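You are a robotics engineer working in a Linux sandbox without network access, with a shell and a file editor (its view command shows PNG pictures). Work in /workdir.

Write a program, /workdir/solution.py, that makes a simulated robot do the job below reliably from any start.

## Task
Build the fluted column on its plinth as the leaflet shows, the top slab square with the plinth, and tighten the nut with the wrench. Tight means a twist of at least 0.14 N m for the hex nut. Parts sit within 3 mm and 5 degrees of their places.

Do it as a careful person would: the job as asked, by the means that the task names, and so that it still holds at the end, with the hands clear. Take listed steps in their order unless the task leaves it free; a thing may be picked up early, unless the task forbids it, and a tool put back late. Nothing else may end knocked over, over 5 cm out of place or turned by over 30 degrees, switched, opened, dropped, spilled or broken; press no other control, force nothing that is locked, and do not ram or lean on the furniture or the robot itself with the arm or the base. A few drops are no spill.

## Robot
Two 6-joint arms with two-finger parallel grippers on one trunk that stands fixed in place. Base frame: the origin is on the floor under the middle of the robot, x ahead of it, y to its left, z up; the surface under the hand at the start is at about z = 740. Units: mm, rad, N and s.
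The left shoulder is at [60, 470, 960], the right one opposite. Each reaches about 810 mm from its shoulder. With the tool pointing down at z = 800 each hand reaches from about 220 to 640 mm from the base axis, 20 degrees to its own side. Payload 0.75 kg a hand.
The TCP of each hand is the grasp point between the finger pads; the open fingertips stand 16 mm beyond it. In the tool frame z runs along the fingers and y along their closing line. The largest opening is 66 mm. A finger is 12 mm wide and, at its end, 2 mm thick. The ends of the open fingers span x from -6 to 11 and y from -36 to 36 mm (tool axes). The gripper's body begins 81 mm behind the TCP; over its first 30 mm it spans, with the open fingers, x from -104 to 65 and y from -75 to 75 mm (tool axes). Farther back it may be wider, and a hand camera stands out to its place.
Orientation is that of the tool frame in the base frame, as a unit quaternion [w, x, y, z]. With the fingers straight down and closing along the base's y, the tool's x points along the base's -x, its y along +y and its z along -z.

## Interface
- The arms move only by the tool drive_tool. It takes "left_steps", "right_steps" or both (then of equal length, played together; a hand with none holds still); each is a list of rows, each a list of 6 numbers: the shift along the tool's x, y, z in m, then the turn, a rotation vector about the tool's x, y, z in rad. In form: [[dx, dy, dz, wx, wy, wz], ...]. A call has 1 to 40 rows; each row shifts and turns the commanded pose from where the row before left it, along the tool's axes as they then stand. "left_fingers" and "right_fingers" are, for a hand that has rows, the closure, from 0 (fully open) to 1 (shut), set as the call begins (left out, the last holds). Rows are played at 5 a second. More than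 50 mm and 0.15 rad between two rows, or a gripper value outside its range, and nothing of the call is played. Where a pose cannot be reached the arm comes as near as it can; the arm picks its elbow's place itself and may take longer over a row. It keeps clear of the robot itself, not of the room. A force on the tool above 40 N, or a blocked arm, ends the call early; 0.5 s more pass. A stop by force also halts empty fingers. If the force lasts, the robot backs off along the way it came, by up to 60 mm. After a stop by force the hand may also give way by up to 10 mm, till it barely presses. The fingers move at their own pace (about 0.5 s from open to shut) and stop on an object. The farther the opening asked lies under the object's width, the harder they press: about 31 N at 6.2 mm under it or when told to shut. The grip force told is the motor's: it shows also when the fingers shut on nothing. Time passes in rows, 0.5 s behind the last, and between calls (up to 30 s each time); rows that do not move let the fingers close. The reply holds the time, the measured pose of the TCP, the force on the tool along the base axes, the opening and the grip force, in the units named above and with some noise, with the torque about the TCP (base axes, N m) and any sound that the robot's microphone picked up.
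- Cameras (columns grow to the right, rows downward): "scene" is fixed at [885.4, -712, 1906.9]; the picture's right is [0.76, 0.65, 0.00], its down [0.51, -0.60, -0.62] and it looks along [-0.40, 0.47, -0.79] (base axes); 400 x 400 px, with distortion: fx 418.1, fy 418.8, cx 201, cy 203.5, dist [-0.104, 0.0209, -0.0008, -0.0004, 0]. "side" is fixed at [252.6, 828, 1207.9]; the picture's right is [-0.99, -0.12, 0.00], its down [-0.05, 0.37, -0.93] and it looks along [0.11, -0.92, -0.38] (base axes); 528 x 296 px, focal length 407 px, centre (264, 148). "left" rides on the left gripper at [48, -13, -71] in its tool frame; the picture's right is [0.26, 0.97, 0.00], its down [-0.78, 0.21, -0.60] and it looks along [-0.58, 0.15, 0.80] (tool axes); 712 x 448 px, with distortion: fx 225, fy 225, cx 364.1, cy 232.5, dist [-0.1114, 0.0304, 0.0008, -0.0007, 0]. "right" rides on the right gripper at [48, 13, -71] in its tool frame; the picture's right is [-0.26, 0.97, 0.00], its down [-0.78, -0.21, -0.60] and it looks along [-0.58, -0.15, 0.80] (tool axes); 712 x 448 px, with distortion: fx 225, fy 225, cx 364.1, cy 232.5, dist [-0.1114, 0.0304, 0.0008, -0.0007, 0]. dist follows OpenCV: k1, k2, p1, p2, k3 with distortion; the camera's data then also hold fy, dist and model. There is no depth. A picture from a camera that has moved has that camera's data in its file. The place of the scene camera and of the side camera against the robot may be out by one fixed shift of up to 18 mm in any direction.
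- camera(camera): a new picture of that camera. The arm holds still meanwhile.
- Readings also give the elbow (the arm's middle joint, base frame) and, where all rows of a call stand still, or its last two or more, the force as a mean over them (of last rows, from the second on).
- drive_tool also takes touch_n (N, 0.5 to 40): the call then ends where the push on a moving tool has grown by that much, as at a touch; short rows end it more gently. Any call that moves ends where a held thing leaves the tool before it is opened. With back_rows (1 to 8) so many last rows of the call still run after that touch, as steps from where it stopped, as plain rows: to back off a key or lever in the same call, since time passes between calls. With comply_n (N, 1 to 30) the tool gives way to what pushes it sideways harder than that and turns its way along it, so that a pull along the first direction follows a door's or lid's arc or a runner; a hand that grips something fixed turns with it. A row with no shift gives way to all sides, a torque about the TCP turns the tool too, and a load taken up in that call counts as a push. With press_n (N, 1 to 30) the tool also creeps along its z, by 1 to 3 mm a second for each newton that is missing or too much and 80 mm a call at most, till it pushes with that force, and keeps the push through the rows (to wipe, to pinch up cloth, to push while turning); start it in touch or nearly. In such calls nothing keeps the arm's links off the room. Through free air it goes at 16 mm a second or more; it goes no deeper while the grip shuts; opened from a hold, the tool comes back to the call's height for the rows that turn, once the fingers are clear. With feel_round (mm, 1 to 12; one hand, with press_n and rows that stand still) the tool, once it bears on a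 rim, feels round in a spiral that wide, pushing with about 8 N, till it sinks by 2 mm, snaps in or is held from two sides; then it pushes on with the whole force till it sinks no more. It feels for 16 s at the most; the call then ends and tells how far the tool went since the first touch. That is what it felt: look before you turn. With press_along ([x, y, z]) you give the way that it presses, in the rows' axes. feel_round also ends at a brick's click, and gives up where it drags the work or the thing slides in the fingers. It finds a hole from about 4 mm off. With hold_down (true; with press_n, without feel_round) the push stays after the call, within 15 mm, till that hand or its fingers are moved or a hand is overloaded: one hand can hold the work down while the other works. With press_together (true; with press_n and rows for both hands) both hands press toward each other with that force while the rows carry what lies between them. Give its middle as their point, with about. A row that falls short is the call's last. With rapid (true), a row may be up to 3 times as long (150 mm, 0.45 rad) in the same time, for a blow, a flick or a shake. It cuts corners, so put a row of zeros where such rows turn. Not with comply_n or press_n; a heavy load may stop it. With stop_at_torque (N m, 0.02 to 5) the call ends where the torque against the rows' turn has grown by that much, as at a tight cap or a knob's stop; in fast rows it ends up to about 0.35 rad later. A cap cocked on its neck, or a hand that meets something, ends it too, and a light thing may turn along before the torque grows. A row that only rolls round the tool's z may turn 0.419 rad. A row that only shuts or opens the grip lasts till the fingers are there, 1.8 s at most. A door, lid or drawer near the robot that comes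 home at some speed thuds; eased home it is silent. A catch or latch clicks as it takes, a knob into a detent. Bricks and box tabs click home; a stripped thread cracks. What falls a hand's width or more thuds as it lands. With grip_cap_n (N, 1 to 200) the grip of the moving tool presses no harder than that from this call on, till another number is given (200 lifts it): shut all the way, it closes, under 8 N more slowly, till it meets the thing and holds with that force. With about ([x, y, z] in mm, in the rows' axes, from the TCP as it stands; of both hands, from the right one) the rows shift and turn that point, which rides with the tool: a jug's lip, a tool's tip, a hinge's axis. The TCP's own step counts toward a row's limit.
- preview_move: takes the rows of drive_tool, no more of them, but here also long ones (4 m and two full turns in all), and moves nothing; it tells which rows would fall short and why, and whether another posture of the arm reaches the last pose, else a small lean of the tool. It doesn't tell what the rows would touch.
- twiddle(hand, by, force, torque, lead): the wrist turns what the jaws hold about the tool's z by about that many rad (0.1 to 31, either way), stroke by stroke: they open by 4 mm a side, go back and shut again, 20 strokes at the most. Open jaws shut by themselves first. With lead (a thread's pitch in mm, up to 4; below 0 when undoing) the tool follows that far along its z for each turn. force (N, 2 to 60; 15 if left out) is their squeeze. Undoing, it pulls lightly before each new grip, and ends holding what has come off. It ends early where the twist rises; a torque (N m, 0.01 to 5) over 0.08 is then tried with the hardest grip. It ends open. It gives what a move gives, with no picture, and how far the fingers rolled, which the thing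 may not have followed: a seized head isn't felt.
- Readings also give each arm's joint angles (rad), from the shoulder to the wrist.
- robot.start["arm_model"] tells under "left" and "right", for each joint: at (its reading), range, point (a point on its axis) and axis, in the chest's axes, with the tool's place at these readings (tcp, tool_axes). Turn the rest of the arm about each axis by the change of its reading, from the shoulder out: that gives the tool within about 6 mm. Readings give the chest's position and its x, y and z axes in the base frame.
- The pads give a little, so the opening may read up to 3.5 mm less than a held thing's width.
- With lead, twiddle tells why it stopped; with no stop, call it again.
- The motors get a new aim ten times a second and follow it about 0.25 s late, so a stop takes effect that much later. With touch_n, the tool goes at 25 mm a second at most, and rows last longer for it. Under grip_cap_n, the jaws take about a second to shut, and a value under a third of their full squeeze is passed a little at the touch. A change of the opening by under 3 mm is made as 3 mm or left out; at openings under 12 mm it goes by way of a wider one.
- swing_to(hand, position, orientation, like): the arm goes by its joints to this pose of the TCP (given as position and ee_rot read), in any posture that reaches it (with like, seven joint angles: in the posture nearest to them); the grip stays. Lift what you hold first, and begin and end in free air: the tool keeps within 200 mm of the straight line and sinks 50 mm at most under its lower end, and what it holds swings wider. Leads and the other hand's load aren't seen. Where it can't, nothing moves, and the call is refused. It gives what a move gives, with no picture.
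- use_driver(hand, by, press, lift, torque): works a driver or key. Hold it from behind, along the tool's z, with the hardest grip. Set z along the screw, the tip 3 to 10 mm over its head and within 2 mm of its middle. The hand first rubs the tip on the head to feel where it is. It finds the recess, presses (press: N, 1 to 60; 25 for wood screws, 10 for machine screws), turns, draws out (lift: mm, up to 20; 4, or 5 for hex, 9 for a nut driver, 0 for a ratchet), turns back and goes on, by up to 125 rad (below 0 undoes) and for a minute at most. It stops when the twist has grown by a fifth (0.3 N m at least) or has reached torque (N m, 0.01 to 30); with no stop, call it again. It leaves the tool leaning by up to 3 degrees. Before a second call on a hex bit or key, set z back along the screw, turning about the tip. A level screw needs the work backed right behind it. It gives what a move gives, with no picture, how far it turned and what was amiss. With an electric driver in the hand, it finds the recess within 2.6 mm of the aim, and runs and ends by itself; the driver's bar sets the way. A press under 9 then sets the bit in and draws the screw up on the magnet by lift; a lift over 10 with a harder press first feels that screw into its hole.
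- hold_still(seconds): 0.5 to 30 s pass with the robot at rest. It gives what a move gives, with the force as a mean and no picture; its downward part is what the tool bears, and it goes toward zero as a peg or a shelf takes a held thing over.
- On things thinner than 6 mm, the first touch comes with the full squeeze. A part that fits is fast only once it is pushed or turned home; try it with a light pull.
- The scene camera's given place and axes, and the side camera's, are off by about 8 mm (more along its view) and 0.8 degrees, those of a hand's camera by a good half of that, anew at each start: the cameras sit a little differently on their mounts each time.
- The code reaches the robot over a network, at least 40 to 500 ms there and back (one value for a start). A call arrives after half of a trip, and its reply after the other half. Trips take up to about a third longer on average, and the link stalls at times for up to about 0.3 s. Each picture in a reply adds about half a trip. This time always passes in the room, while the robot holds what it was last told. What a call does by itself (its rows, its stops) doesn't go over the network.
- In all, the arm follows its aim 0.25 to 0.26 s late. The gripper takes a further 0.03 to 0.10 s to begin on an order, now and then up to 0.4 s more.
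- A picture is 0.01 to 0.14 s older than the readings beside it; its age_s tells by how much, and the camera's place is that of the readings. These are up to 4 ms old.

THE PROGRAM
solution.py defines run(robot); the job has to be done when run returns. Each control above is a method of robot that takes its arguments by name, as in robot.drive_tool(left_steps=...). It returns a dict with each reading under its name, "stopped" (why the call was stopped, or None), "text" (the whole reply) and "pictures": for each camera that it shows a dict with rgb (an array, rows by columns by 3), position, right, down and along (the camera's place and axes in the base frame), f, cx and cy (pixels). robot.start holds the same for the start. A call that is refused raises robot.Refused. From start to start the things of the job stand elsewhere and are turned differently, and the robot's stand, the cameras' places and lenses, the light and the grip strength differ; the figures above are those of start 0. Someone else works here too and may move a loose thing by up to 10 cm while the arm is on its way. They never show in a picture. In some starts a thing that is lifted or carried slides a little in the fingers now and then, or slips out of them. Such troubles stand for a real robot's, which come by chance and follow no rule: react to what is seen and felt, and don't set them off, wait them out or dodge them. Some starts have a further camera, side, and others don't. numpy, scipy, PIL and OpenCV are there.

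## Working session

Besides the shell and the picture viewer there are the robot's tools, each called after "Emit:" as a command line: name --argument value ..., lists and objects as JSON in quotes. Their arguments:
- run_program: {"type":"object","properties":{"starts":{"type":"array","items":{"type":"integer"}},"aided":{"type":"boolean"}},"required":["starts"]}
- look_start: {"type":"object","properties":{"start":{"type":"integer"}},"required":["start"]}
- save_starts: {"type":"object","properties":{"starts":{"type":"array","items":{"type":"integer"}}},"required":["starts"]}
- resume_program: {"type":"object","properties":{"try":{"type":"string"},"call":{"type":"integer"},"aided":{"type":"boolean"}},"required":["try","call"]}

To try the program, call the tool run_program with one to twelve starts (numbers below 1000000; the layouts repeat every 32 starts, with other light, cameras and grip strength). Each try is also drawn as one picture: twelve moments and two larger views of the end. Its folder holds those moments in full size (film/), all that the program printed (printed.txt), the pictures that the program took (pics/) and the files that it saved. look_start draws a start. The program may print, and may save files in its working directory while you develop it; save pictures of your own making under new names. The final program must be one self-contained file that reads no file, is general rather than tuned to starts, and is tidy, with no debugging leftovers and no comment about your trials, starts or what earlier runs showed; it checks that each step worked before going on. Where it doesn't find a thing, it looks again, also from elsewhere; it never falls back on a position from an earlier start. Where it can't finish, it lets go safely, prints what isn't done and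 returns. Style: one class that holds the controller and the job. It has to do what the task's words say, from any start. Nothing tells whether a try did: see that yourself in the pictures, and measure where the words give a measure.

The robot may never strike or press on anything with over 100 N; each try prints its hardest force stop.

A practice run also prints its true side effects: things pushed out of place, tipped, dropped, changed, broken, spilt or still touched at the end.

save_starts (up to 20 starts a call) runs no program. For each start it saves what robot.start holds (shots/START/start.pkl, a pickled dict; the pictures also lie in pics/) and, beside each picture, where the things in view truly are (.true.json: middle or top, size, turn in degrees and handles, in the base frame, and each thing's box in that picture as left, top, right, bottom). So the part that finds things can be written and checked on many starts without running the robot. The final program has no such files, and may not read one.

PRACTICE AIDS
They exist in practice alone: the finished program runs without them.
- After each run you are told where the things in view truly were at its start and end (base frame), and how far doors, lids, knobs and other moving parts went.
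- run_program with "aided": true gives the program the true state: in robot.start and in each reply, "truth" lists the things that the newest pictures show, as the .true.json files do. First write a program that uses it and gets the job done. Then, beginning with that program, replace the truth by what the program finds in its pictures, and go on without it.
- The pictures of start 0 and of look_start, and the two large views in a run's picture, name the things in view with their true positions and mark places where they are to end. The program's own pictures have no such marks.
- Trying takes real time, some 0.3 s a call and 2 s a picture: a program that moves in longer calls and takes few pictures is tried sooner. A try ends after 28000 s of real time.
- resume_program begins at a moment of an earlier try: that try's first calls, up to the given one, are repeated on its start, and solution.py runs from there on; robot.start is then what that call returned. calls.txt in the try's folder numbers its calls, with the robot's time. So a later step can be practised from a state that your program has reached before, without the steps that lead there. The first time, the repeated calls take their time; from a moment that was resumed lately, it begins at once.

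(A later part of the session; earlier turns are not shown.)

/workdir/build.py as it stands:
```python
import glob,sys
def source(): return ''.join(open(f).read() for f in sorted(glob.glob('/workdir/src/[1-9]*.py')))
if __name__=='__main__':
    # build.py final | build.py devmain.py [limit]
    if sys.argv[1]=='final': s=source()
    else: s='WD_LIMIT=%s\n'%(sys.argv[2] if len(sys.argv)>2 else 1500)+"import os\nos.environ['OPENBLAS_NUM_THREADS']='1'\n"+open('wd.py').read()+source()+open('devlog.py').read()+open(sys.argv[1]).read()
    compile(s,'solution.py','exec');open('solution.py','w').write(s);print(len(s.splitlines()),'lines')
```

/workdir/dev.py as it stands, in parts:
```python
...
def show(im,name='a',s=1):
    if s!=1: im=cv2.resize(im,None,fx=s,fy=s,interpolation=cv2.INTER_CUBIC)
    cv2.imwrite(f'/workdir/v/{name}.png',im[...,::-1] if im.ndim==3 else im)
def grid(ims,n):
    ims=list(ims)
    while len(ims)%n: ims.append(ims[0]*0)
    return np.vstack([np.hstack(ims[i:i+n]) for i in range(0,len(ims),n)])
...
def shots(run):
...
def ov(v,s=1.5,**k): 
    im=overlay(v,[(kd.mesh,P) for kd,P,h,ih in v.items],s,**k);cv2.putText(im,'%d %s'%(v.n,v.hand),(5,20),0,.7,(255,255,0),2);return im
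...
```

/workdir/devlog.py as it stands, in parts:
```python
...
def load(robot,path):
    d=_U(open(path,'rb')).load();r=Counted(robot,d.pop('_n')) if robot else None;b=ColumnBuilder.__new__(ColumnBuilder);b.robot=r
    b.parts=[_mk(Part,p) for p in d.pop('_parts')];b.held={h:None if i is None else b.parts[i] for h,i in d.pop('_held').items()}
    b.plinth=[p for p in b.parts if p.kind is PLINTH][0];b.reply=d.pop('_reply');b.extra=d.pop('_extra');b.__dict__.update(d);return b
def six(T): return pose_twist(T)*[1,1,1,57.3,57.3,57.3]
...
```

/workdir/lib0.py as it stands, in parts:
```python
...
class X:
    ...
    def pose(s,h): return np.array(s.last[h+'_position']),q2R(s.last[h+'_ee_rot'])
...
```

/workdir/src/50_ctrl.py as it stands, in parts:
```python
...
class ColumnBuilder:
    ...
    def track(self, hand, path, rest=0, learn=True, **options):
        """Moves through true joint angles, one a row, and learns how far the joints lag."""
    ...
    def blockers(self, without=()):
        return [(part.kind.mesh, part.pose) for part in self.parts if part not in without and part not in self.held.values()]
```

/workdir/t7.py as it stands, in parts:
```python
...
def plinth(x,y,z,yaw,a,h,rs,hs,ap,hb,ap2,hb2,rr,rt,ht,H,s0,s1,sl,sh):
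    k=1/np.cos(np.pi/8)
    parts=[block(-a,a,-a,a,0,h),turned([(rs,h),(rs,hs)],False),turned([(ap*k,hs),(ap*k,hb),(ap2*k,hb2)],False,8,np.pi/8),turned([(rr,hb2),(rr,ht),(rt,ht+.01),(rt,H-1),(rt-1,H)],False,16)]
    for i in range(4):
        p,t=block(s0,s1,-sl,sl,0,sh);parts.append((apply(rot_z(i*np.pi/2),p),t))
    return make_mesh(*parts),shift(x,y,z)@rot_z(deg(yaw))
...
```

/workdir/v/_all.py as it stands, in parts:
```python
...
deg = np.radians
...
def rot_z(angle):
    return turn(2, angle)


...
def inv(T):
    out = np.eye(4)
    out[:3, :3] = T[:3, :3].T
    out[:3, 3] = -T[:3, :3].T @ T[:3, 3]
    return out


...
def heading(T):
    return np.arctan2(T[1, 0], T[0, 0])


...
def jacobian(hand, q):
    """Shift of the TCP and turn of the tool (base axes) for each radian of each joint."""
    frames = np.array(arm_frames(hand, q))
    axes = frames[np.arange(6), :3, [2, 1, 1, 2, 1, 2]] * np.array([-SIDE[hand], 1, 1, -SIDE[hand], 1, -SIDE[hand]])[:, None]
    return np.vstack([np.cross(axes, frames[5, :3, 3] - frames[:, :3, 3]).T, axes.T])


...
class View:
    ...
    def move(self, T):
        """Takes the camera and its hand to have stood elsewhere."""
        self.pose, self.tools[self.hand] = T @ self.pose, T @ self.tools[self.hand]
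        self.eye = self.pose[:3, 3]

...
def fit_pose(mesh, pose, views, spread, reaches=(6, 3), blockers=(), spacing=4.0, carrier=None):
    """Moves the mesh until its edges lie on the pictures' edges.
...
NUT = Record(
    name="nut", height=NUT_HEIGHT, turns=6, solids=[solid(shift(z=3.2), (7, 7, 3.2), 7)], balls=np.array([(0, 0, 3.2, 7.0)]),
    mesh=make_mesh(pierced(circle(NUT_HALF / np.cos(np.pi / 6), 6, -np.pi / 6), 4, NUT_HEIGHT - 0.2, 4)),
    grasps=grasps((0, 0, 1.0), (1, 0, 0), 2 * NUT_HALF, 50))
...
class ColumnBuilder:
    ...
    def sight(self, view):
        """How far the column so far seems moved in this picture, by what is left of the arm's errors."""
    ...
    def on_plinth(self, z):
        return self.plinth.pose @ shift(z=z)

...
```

View /workdir/runs/013_start52/film.png

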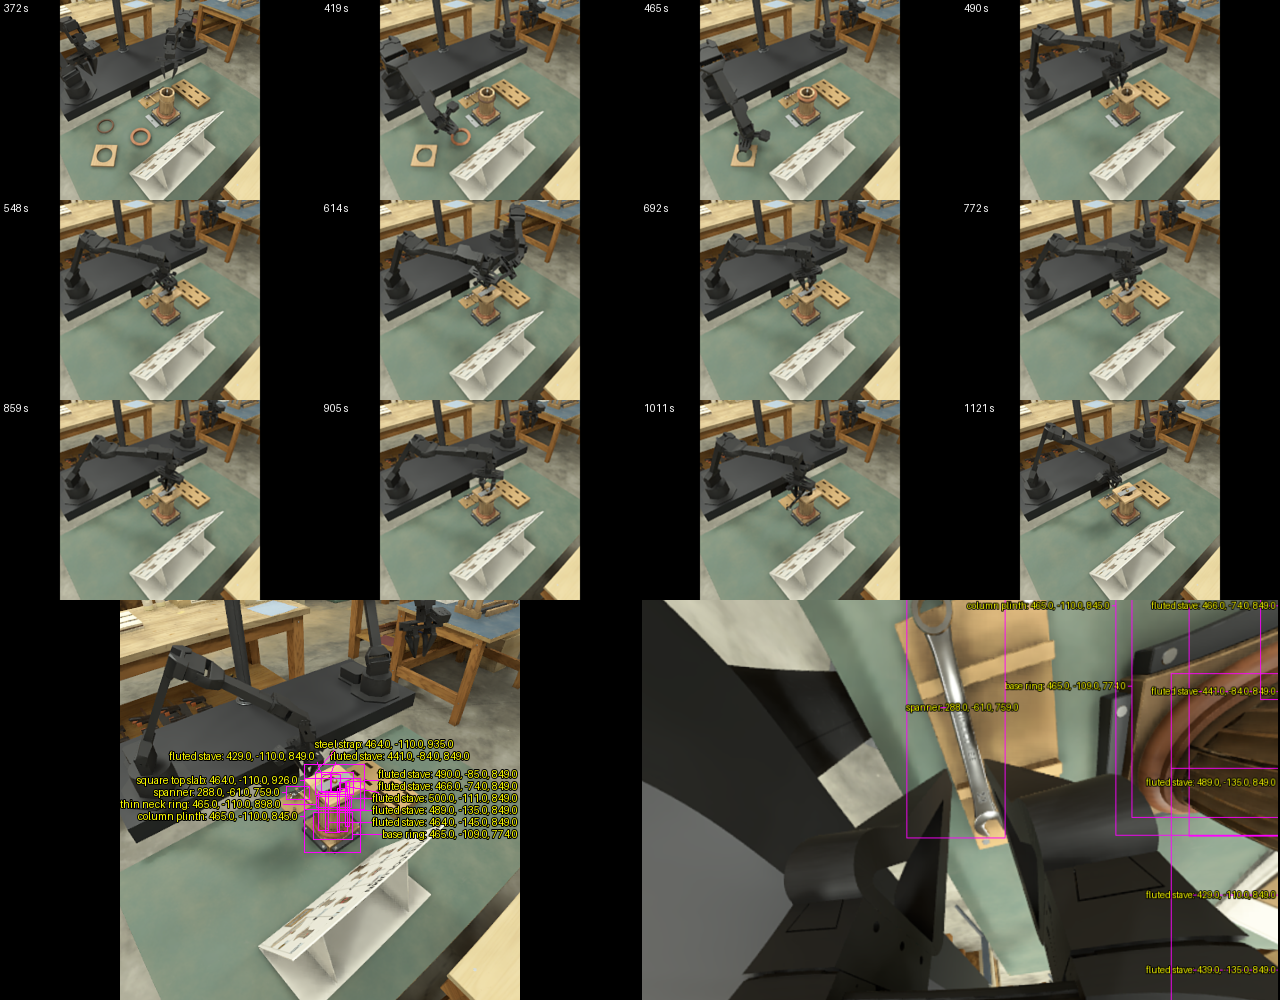

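```bash
cd /workdir && cat > t45.py <<'E'
from dev import *
exec(open('devlog.py').read())
S=pickle.load(open('runs/013_start52/shots.pkl','rb'));last=None
for s in S:
    d={t['name']:t['yaw'] for t in s['truth']};x=[d.get(k) for k in('square top slab','steel strap','flared ring','thin neck ring','column plinth')]
    if x!=last: print(s['n'],x,d.get('hex nut'));last=x
T=pickle.load(open('runs/013_start52/track.pkl','rb'));h='right'
A=[];B=[]
for t in T:
    if not len(t['commands']): continue
    J=jacobian(h,t['q']);t['tau']=J.T@np.r_[np.array(t['F'])/1000,t['M']];t['e']=t['q']-t['commands'][-1];A.append(t['e']);B.append(t['tau'])
A=np.array(A);B=np.array(B)
for j in range(6):
    X=np.c_[A[:,j],np.ones(len(A))];c=np.linalg.lstsq(X,B[:,j],rcond=None)[0];print(j,c,(B[:,j]-X@c).std(),B[:,j].std())
for t in T:
    if t['n']>=630 and t['n']<=701 and 'e' in t: print(t['n'],np.degrees(t['e']).round(2),t['tau'].round(2),np.sign(t['commands'][-1]-t['commands'][max(-2,-len(t['commands']))]).astype(int),np.degrees(t['q']).round(1))
E
python3 t45.py
```

```text
447 [91.0, 90.0, -24.0, -87.0, -90.0] -47.0
455 [91.0, 91.0, -24.0, -87.0, -90.0] 136.0
461 [91.0, 91.0, -24.0, -86.0, -90.0] -44.0
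496 [91.0, 91.0, -24.0, -87.0, -90.0] 136.0
503 [91.0, 90.0, -24.0, -87.0, -90.0] -44.0
509 [90.0, 90.0, -24.0, -87.0, -90.0] 135.0
515 [90.0, 90.0, -25.0, -87.0, -90.0] 105.0
521 [90.0, 90.0, -25.0, -88.0, -90.0] 75.0
527 [90.0, 90.0, -25.0, -87.0, -90.0] 45.0
574 [90.0, 90.0, -24.0, -87.0, -90.0] -165.0
582 [90.0, 89.0, -25.0, -88.0, -90.0] 165.0
588 [90.0, 89.0, -25.0, -88.0, -91.0] 135.0
594 [89.0, 89.0, -25.0, -88.0, -91.0] 106.0
600 [90.0, 89.0, -25.0, -88.0, -90.0] 91.0
633 [90.0, 89.0, -25.0, -87.0, -90.0] 92.0
649 [90.0, 89.0, -25.0, -88.0, -90.0] 76.0
651 [89.0, 89.0, -25.0, -88.0, -90.0] 73.0
657 [89.0, 88.0, -26.0, -88.0, -90.0] 64.0
663 [88.0, 88.0, -26.0, -89.0, -91.0] 55.0
665 [88.0, 87.0, -26.0, -89.0, -91.0] 52.0
667 [88.0, 87.0, -27.0, -89.0, -91.0] 49.0
673 [87.0, 87.0, -27.0, -89.0, -91.0] 40.0
675 [87.0, 86.0, -27.0, -89.0, -91.0] 37.0
677 [87.0, 86.0, -27.0, -90.0, -91.0] 34.0
681 [87.0, 86.0, -28.0, -90.0, -91.0] 29.0
685 [86.0, 85.0, -28.0, -90.0, -91.0] 24.0
693 [86.0, 85.0, -29.0, -91.0, -91.0] 12.0
701 [86.0, 85.0, -28.0, -90.0, -90.0] 13.0
0 [105.33  -0.16] 0.3794734167803824 0.5128040894666344
1 [13.51 -0.3 ] 1.5098714110921565 1.531859506007371
2 [183.33  -0.95] 2.033243567046223 2.485036155833558
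3 [33.12  0.05] 0.19488073253340826 0.21685337677666983
4 [-38.    -0.48] 1.9322011287758183 1.9411388429048817
5 [9.64 0.  ] 0.041884110762654546 0.08030586602608669
630 [ 0.2   2.76 -0.07 -0.21 -0.05 -0.07] [ 0.51 -0.48 -3.27  0.03 -3.02 -0.01] [0 0 0 0 0 0] [ 34.6  37.4  55.   -5.2  89.3 -73.9]
631 [-0.67  0.5   0.66 -0.54  0.    0.09] [-1.91  1.14  2.53 -0.56  1.83  0.03] [ 1  1 -1  0  1  1] [ 35.7  37.9  53.9  -5.5  90.3 -72.2]
632 [-0.72  0.53  0.59 -0.63  0.02  0.14] [-2.33  1.38  3.01 -0.68  2.11 -0.01] [0 0 0 0 0 0] [ 35.8  37.9  53.8  -5.6  90.3 -72.2]
634 [-0.05  2.87 -0.07 -0.47  0.35 -0.17] [-0.83 -0.17 -2.96 -0.44 -2.58  0.  ] [ 0 -1  1  1 -1  1] [ 35.1  36.5  57.1  -3.1  87.8 -70.9]
636 [-0.06  2.87 -0.28 -0.3   0.48  0.03] [-0.34 -0.02 -3.36 -0.26 -2.98  0.1 ] [ 1 -1  1  1 -1  1] [ 35.5  35.4  58.8  -2.9  87.  -67.7]
638 [-0.02  2.66  0.01 -0.28  0.13 -0.08] [-0.39  1.37 -0.7  -0.31 -1.45 -0.02] [ 1 -1  1  0 -1  1] [ 35.7  34.2  60.9  -2.8  85.7 -64.7]
640 [-0.02  2.54  0.12 -0.25 -0.   -0.22] [ 0.65  1.94 -0.28  0.15 -1.35  0.03] [ 1 -1  1  0 -1  1] [ 35.8  33.1  62.7  -2.8  84.7 -61.8]
642 [-0.    2.82 -0.45 -0.37  0.42 -0.38] [-0.37  0.38 -1.97 -0.32 -1.96 -0.09] [ 1 -1  1  0 -1  1] [ 36.   32.5  63.8  -2.9  84.3 -58.8]
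644 [ 0.04  2.58 -0.02 -0.59  0.06 -0.11] [-0.16 -0.6  -3.63 -0.18 -2.74 -0.01] [ 1 -1  1  1 -1  1] [ 36.2  31.4  65.7  -2.9  83.1 -55.4]
646 [-0.11  2.66 -0.14 -0.27  0.12 -0.47] [ 0.09  0.66 -1.47 -0.11 -1.66 -0.03] [ 1 -1  1  1 -1  1] [ 36.3  30.6  67.1  -2.6  82.4 -52.6]
648 [-0.12  2.75 -0.3  -0.26  0.28 -0.54] [ 0.24  0.02 -2.67  0.01 -2.28 -0.07] [ 1 -1  1  0 -1  1] [ 36.5  29.9  68.3  -2.6  81.8 -49.4]
650 [-0.18  2.76 -0.37 -0.24  0.27 -0.9 ] [-0.29 -0.17 -2.74 -0.29 -2.11 -0.11] [ 1 -1  1  0 -1  1] [ 36.7  29.1  69.6  -2.6  81.1 -46.6]
652 [-0.09  2.67 -0.27 -0.34  0.31 -0.29] [-0.14  0.79 -1.86 -0.12 -1.96 -0.03] [ 1 -1  1  0 -1  1] [ 37.1  28.3  70.9  -2.7  80.5 -42.7]
654 [-0.09  2.66 -0.31 -0.36  0.36 -0.27] [-0.86 -0.23 -2.95 -0.36 -2.18 -0.04] [ 1 -1  1  0 -1  1] [ 37.4  27.6  72.   -2.7  79.9 -39.4]
656 [-0.11  2.51 -0.03 -0.37 -0.08 -0.46] [ 0.26  0.49 -1.87  0.06 -1.79 -0.09] [ 1 -1  1  0 -1  1] [ 37.7  26.8  73.4  -2.7  78.8 -36.3]
658 [-0.15  2.68 -0.43 -0.35  0.49 -0.29] [-0.52  0.04 -2.74 -0.23 -2.19 -0.09] [ 1 -1  1  0 -1  1] [ 38.1  26.4  74.   -2.7  78.8 -32.8]
660 [-0.21  2.56 -0.18 -0.37  0.11 -0.69] [-0.37  0.62 -1.65 -0.37 -1.64 -0.16] [ 1 -1  1  0 -1  1] [ 38.4  25.7  75.2  -2.7  77.9 -29.8]
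662 [-0.13  2.63 -0.4  -0.54  0.47 -0.27] [-0.61 -0.   -3.02 -0.27 -2.28 -0.04] [ 1 -1  1  0 -1  1] [ 38.9  25.3  75.8  -2.9  77.8 -26. ]
664 [-0.3   2.55 -0.24 -0.37  0.22 -0.88] [-0.73 -0.12 -2.81 -0.42 -2.16 -0.13] [ 1 -1  1  0 -1  1] [ 39.1  24.7  76.8  -2.7  77.1 -23.2]
666 [-0.2   2.47 -0.14 -0.18  0.16 -0.6 ] [-0.55  0.63 -2.27 -0.2  -2.   -0.05] [ 1 -1  1 -1 -1  1] [ 39.7  24.2  77.6  -2.9  76.6 -19.4]
668 [-0.14  2.58 -0.4  -0.51  0.48 -0.51] [-0.5   0.05 -3.05 -0.26 -2.29 -0.12] [ 1 -1  1  0 -1  1] [ 40.2  24.   77.9  -3.3  76.5 -15.9]
670 [-0.24  2.46 -0.13 -0.54  0.12 -0.75] [-0.19  0.23 -3.02 -0.23 -2.37 -0.17] [ 1 -1  1  0 -1  1] [ 40.6  23.5  78.7  -3.2  75.7 -12.6]
672 [-0.3   2.62 -0.5  -0.54  0.56 -0.93] [-0.59  0.82 -1.11 -0.33 -1.31 -0.18] [ 1 -1  1  0 -1  1] [41.  23.4 78.8 -3.2 75.9 -9.3]
674 [-0.31  2.38 -0.05 -0.61  0.02 -0.81] [-0.81  0.19 -2.13 -0.39 -1.68 -0.17] [ 1 -1  1  0 -1  1] [41.5 22.9 79.7 -3.3 75.  -5.7]
676 [-0.25  2.36 -0.1  -0.3   0.17 -0.56] [-0.57  0.79 -2.6  -0.34 -2.27 -0.13] [ 1 -1  1 -1 -1  1] [42.1 22.7 79.9 -3.6 74.9 -1.9]
678 [-0.3   2.44 -0.31 -0.43  0.44 -0.89] [-0.55  0.85 -1.48 -0.45 -1.39 -0.2 ] [ 1 -1  1  0 -1  1] [42.5 22.6 79.9 -3.7 75.   1.3]
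680 [-0.3   2.47 -0.39 -0.58  0.56 -1.12] [-0.87  0.88 -1.53 -0.62 -1.46 -0.24] [ 1 -1  1  0 -1  1] [43.1 22.6 80.  -3.9 74.9  4.7]
682 [-0.29  2.35 -0.14 -0.76  0.32 -0.81] [-0.83  0.82 -1.65 -0.61 -1.52 -0.17] [ 1 -1  1  0 -1  1] [43.6 22.4 80.3 -4.1 74.5  8.5]
684 [-0.41  2.33  0.67 -0.58  0.42 -1.3 ] [-0.9   3.12  3.29 -0.59  1.05 -0.32] [ 1  0 -1  0  0  1] [44.  22.4 80.1 -4.1 74.6 11.6]
686 [-0.48  0.3   0.82 -0.63  0.25 -1.48] [-1.16  0.2   3.04 -0.61  2.17 -0.31] [ 1  1 -1  0  0  1] [44.5 22.5 80.1 -4.2 74.5 15. ]
688 [-0.38  0.46  0.59 -0.27  0.45 -1.42] [-0.57  1.36  3.85 -0.34  2.19 -0.36] [ 1  1 -1 -1  0  1] [45.1 22.8 79.7 -4.5 74.7 18.6]
690 [-0.4   0.38  0.73 -0.48  0.59 -1.48] [-1.21  1.18  3.6  -0.76  2.33 -0.37] [ 1  1 -1  0  0  1] [45.6 22.9 79.6 -4.7 74.6 22.1]
692 [-0.48  0.28  0.98 -0.49  0.37 -1.72] [-0.72  0.54  3.02 -0.39  2.11 -0.3 ] [ 1  1 -1  0  0  1] [46.  23.  79.5 -4.7 74.4 25.4]
694 [ 0.1   2.41 -0.03 -0.29 -0.21  0.07] [-0.19  0.2  -2.26 -0.22 -1.96  0.01] [-1 -1  1  1  0 -1] [45.8 22.8 79.8 -4.5 74.6 23.5]
696 [ 0.18  2.45 -0.23 -0.16  0.63  0.24] [ 0.18  1.03 -0.64 -0.02 -0.99 -0.02] [-1 -1  1  0  0 -1] [45.4 22.7 79.9 -4.4 74.7 20.1]
698 [ 0.21  2.52 -0.2  -0.43  0.47  0.43] [ 0.52  0.11 -2.22  0.11 -1.65  0.03] [-1 -1  1  1  0 -1] [44.9 22.7 80.1 -4.3 74.5 16.8]
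700 [ 0.26  2.53 -0.23 -0.2   0.38  0.84] [-0.01  0.02 -2.44  0.09 -1.73  0.14] [-1 -1  1  1  0 -1] [44.4 22.6 80.2 -3.9 74.4 13.6]
```

```bash
cd /workdir && cat > t46.py <<'E'
from dev import *
exec(open('devlog.py').read())
V=shots('013_start52');b=load(None,'runs/013_start52/ck_607.pkl');nut=[p for p in b.parts if p.kind is NUT][0]
out=[]
for v in V:
    if v.n>607: break
    t=[t for t in v.truth if t['name']=='hex nut'][0]
    for p,(k,P,h,ih) in zip(b.parts,v.items): p.pose=P
    S=b.sight(v);v.move(inv(S));r=[]
    T0=b.on_plinth(nut.pose[2,3]-b.plinth.pose[2,3])@rot_z(deg(t['yaw']))
    for sp in(4,2):
        for d in(-8,8):
            f=fit_pose(NUT.mesh,T0@rot_z(deg(d)),[v],[.7,.7,1.5,.01,.01,.2],(6,3,2),b.blockers([nut]),sp);r.append(np.degrees(heading(inv(T0)@f.pose)))
    out.append(r);print(v.n,np.round(r,1),six(inv(T0)@f.pose).round(1),round(f.score,2))
print(np.mean(out,0),np.std(out,0))
ims=[]
for v in V:
    if v.n in(606,624,633,693):
        ims.append(ov(v,1.05))
show(grid(ims,2))
E
ls runs/013_start52/ck*; python3 t46.py | tail -12
```

```text
runs/013_start52/ck_607.pkl
runs/013_start52/ck_621.pkl
runs/013_start52/ck_633.pkl
runs/013_start52/ck_693.pkl
541 [-1.7  1.6  0.1  1.5] [ 0.8  0.1  0.2 -0.  -0.1  1.5] 0.73
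547 [-2.1  3.9 -0.1  1.7] [-0.3  0.2 -0.1 -0.   0.2  1.7] 0.74
553 [-1.9  0.6 -0.5  0.4] [-0.3 -0.  -0.2 -0.   0.1  0.4] 0.79
559 [-2.5  0.7 -2.7  1. ] [-0.4 -0.1 -0.4 -0.   0.2  1. ] 0.68
566 [0.5 3.1 0.1 1.9] [-0.1 -0.   0.2 -0.1  0.2  1.9] 0.81
574 [-2.8 -0.5 -1.8  0.3] [-0.8  0.  -0.2  0.   0.1  0.3] 0.71
582 [-1.3  0.9 -0.   0.9] [-0.5 -0.2  0.   0.1  0.2  0.9] 0.73
588 [ 0.5  2.6 -1.8  0.8] [ 0.3 -0.2 -0.2  0.  -0.2  0.8] 0.72
594 [-4.8  6.4 -2.5  0.2] [ 0.7 -0.5 -0.4  0.  -0.2  0.2] 0.66
600 [-0.8  4.2  1.2  2. ] [ 0.6 -0.4  0.6  0.1 -0.2  2. ] 0.72
606 [-0.5  1.6 -0.2  1.3] [ 0.4 -0.4  0.3  0.  -0.2  1.3] 0.67
[-1.8   1.63 -1.05  0.55] [1.23 1.96 1.15 0.99]
```

View /workdir/v/a.png

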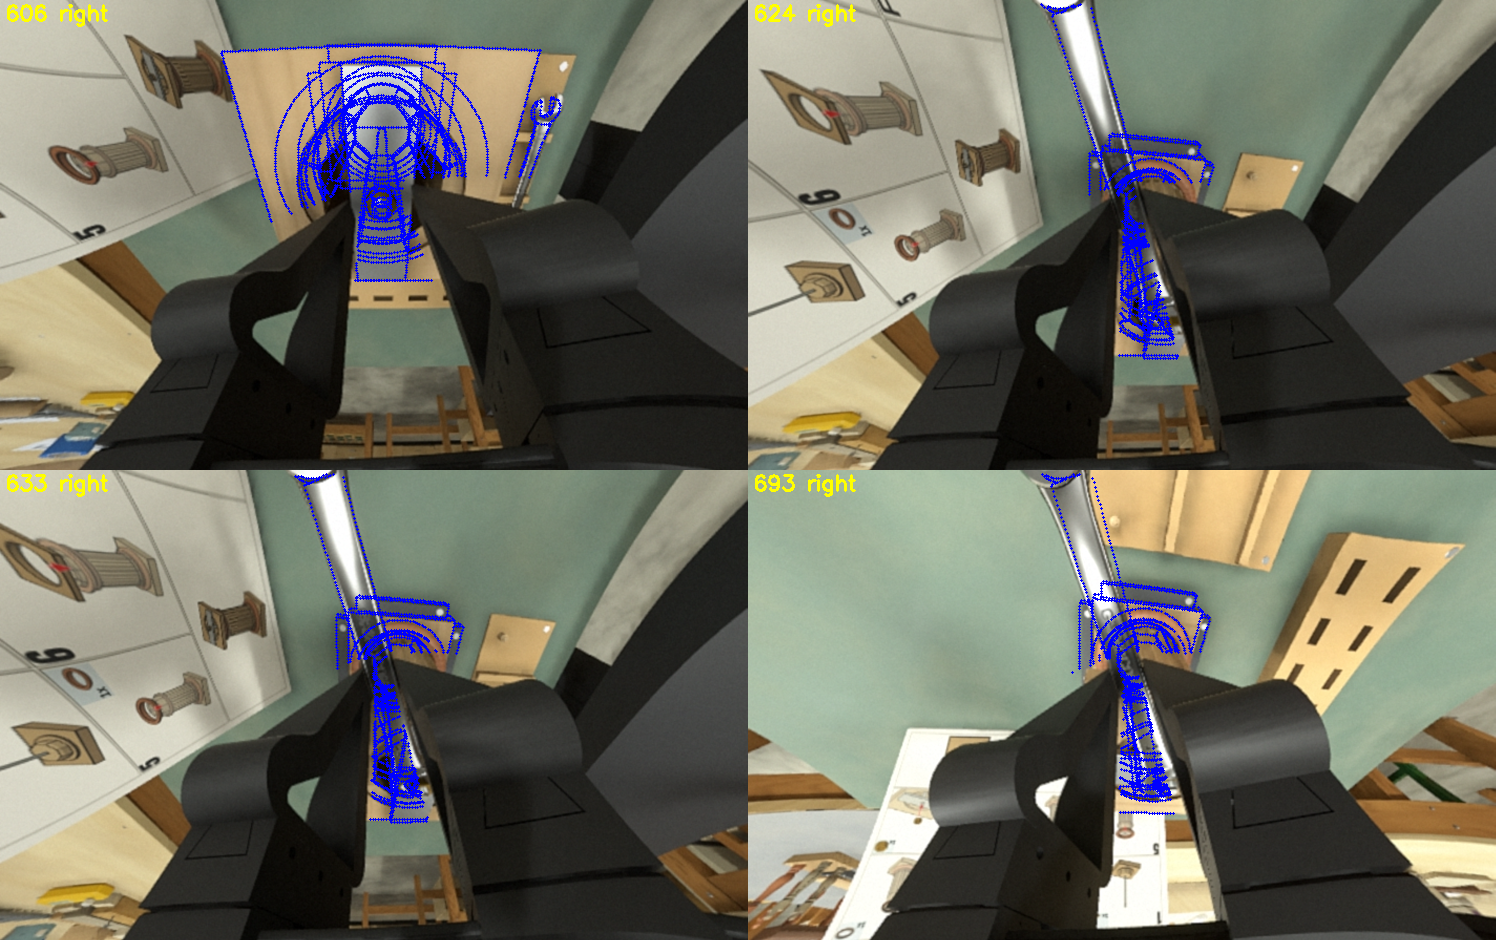

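```bash
cd /workdir && ls && wc -l src/*.py
```

```text
E52.pkl
build.py
dev.py
devlog.py
errfit.py
lib0.py
mock.py
o1.txt
o2.txt
pics
plan1.pkl
plan1.py
runs
sfm.py
shots
solution.py
src
src_011
start0
t1.py
t10.py
t11.py
t12.py
t13.py
t14.py
t15.py
t16.py
t17.py
t18.py
t19.py
t2.py
t20.py
t21.py
t22.py
t23.py
t24.py
t25.py
t26.py
t27.py
t28.py
t29.py
t3.py
t30.py
t31.py
t32.py
t33.py
t34.py
t35.py
t36.py
t37.py
t38.py
t39.py
t4.py
t40.py
t41.py
t42.py
t43.py
t44.py
t45.py
t46.py
t5.py
t6.py
t7.py
t8.py
t9.py
up.py
v
views6.pkl
wd.py
x10.py
x11.py
x12.py
x7.py
x8.py
x9.py
  296 src/10_geom.py
   39 src/15_hand.py
  203 src/20_plan.py
  192 src/25_mesh.py
  112 src/30_parts.py
  348 src/50_ctrl.py
  256 src/60_carry.py
  165 src/70_job.py
 1611 total
```

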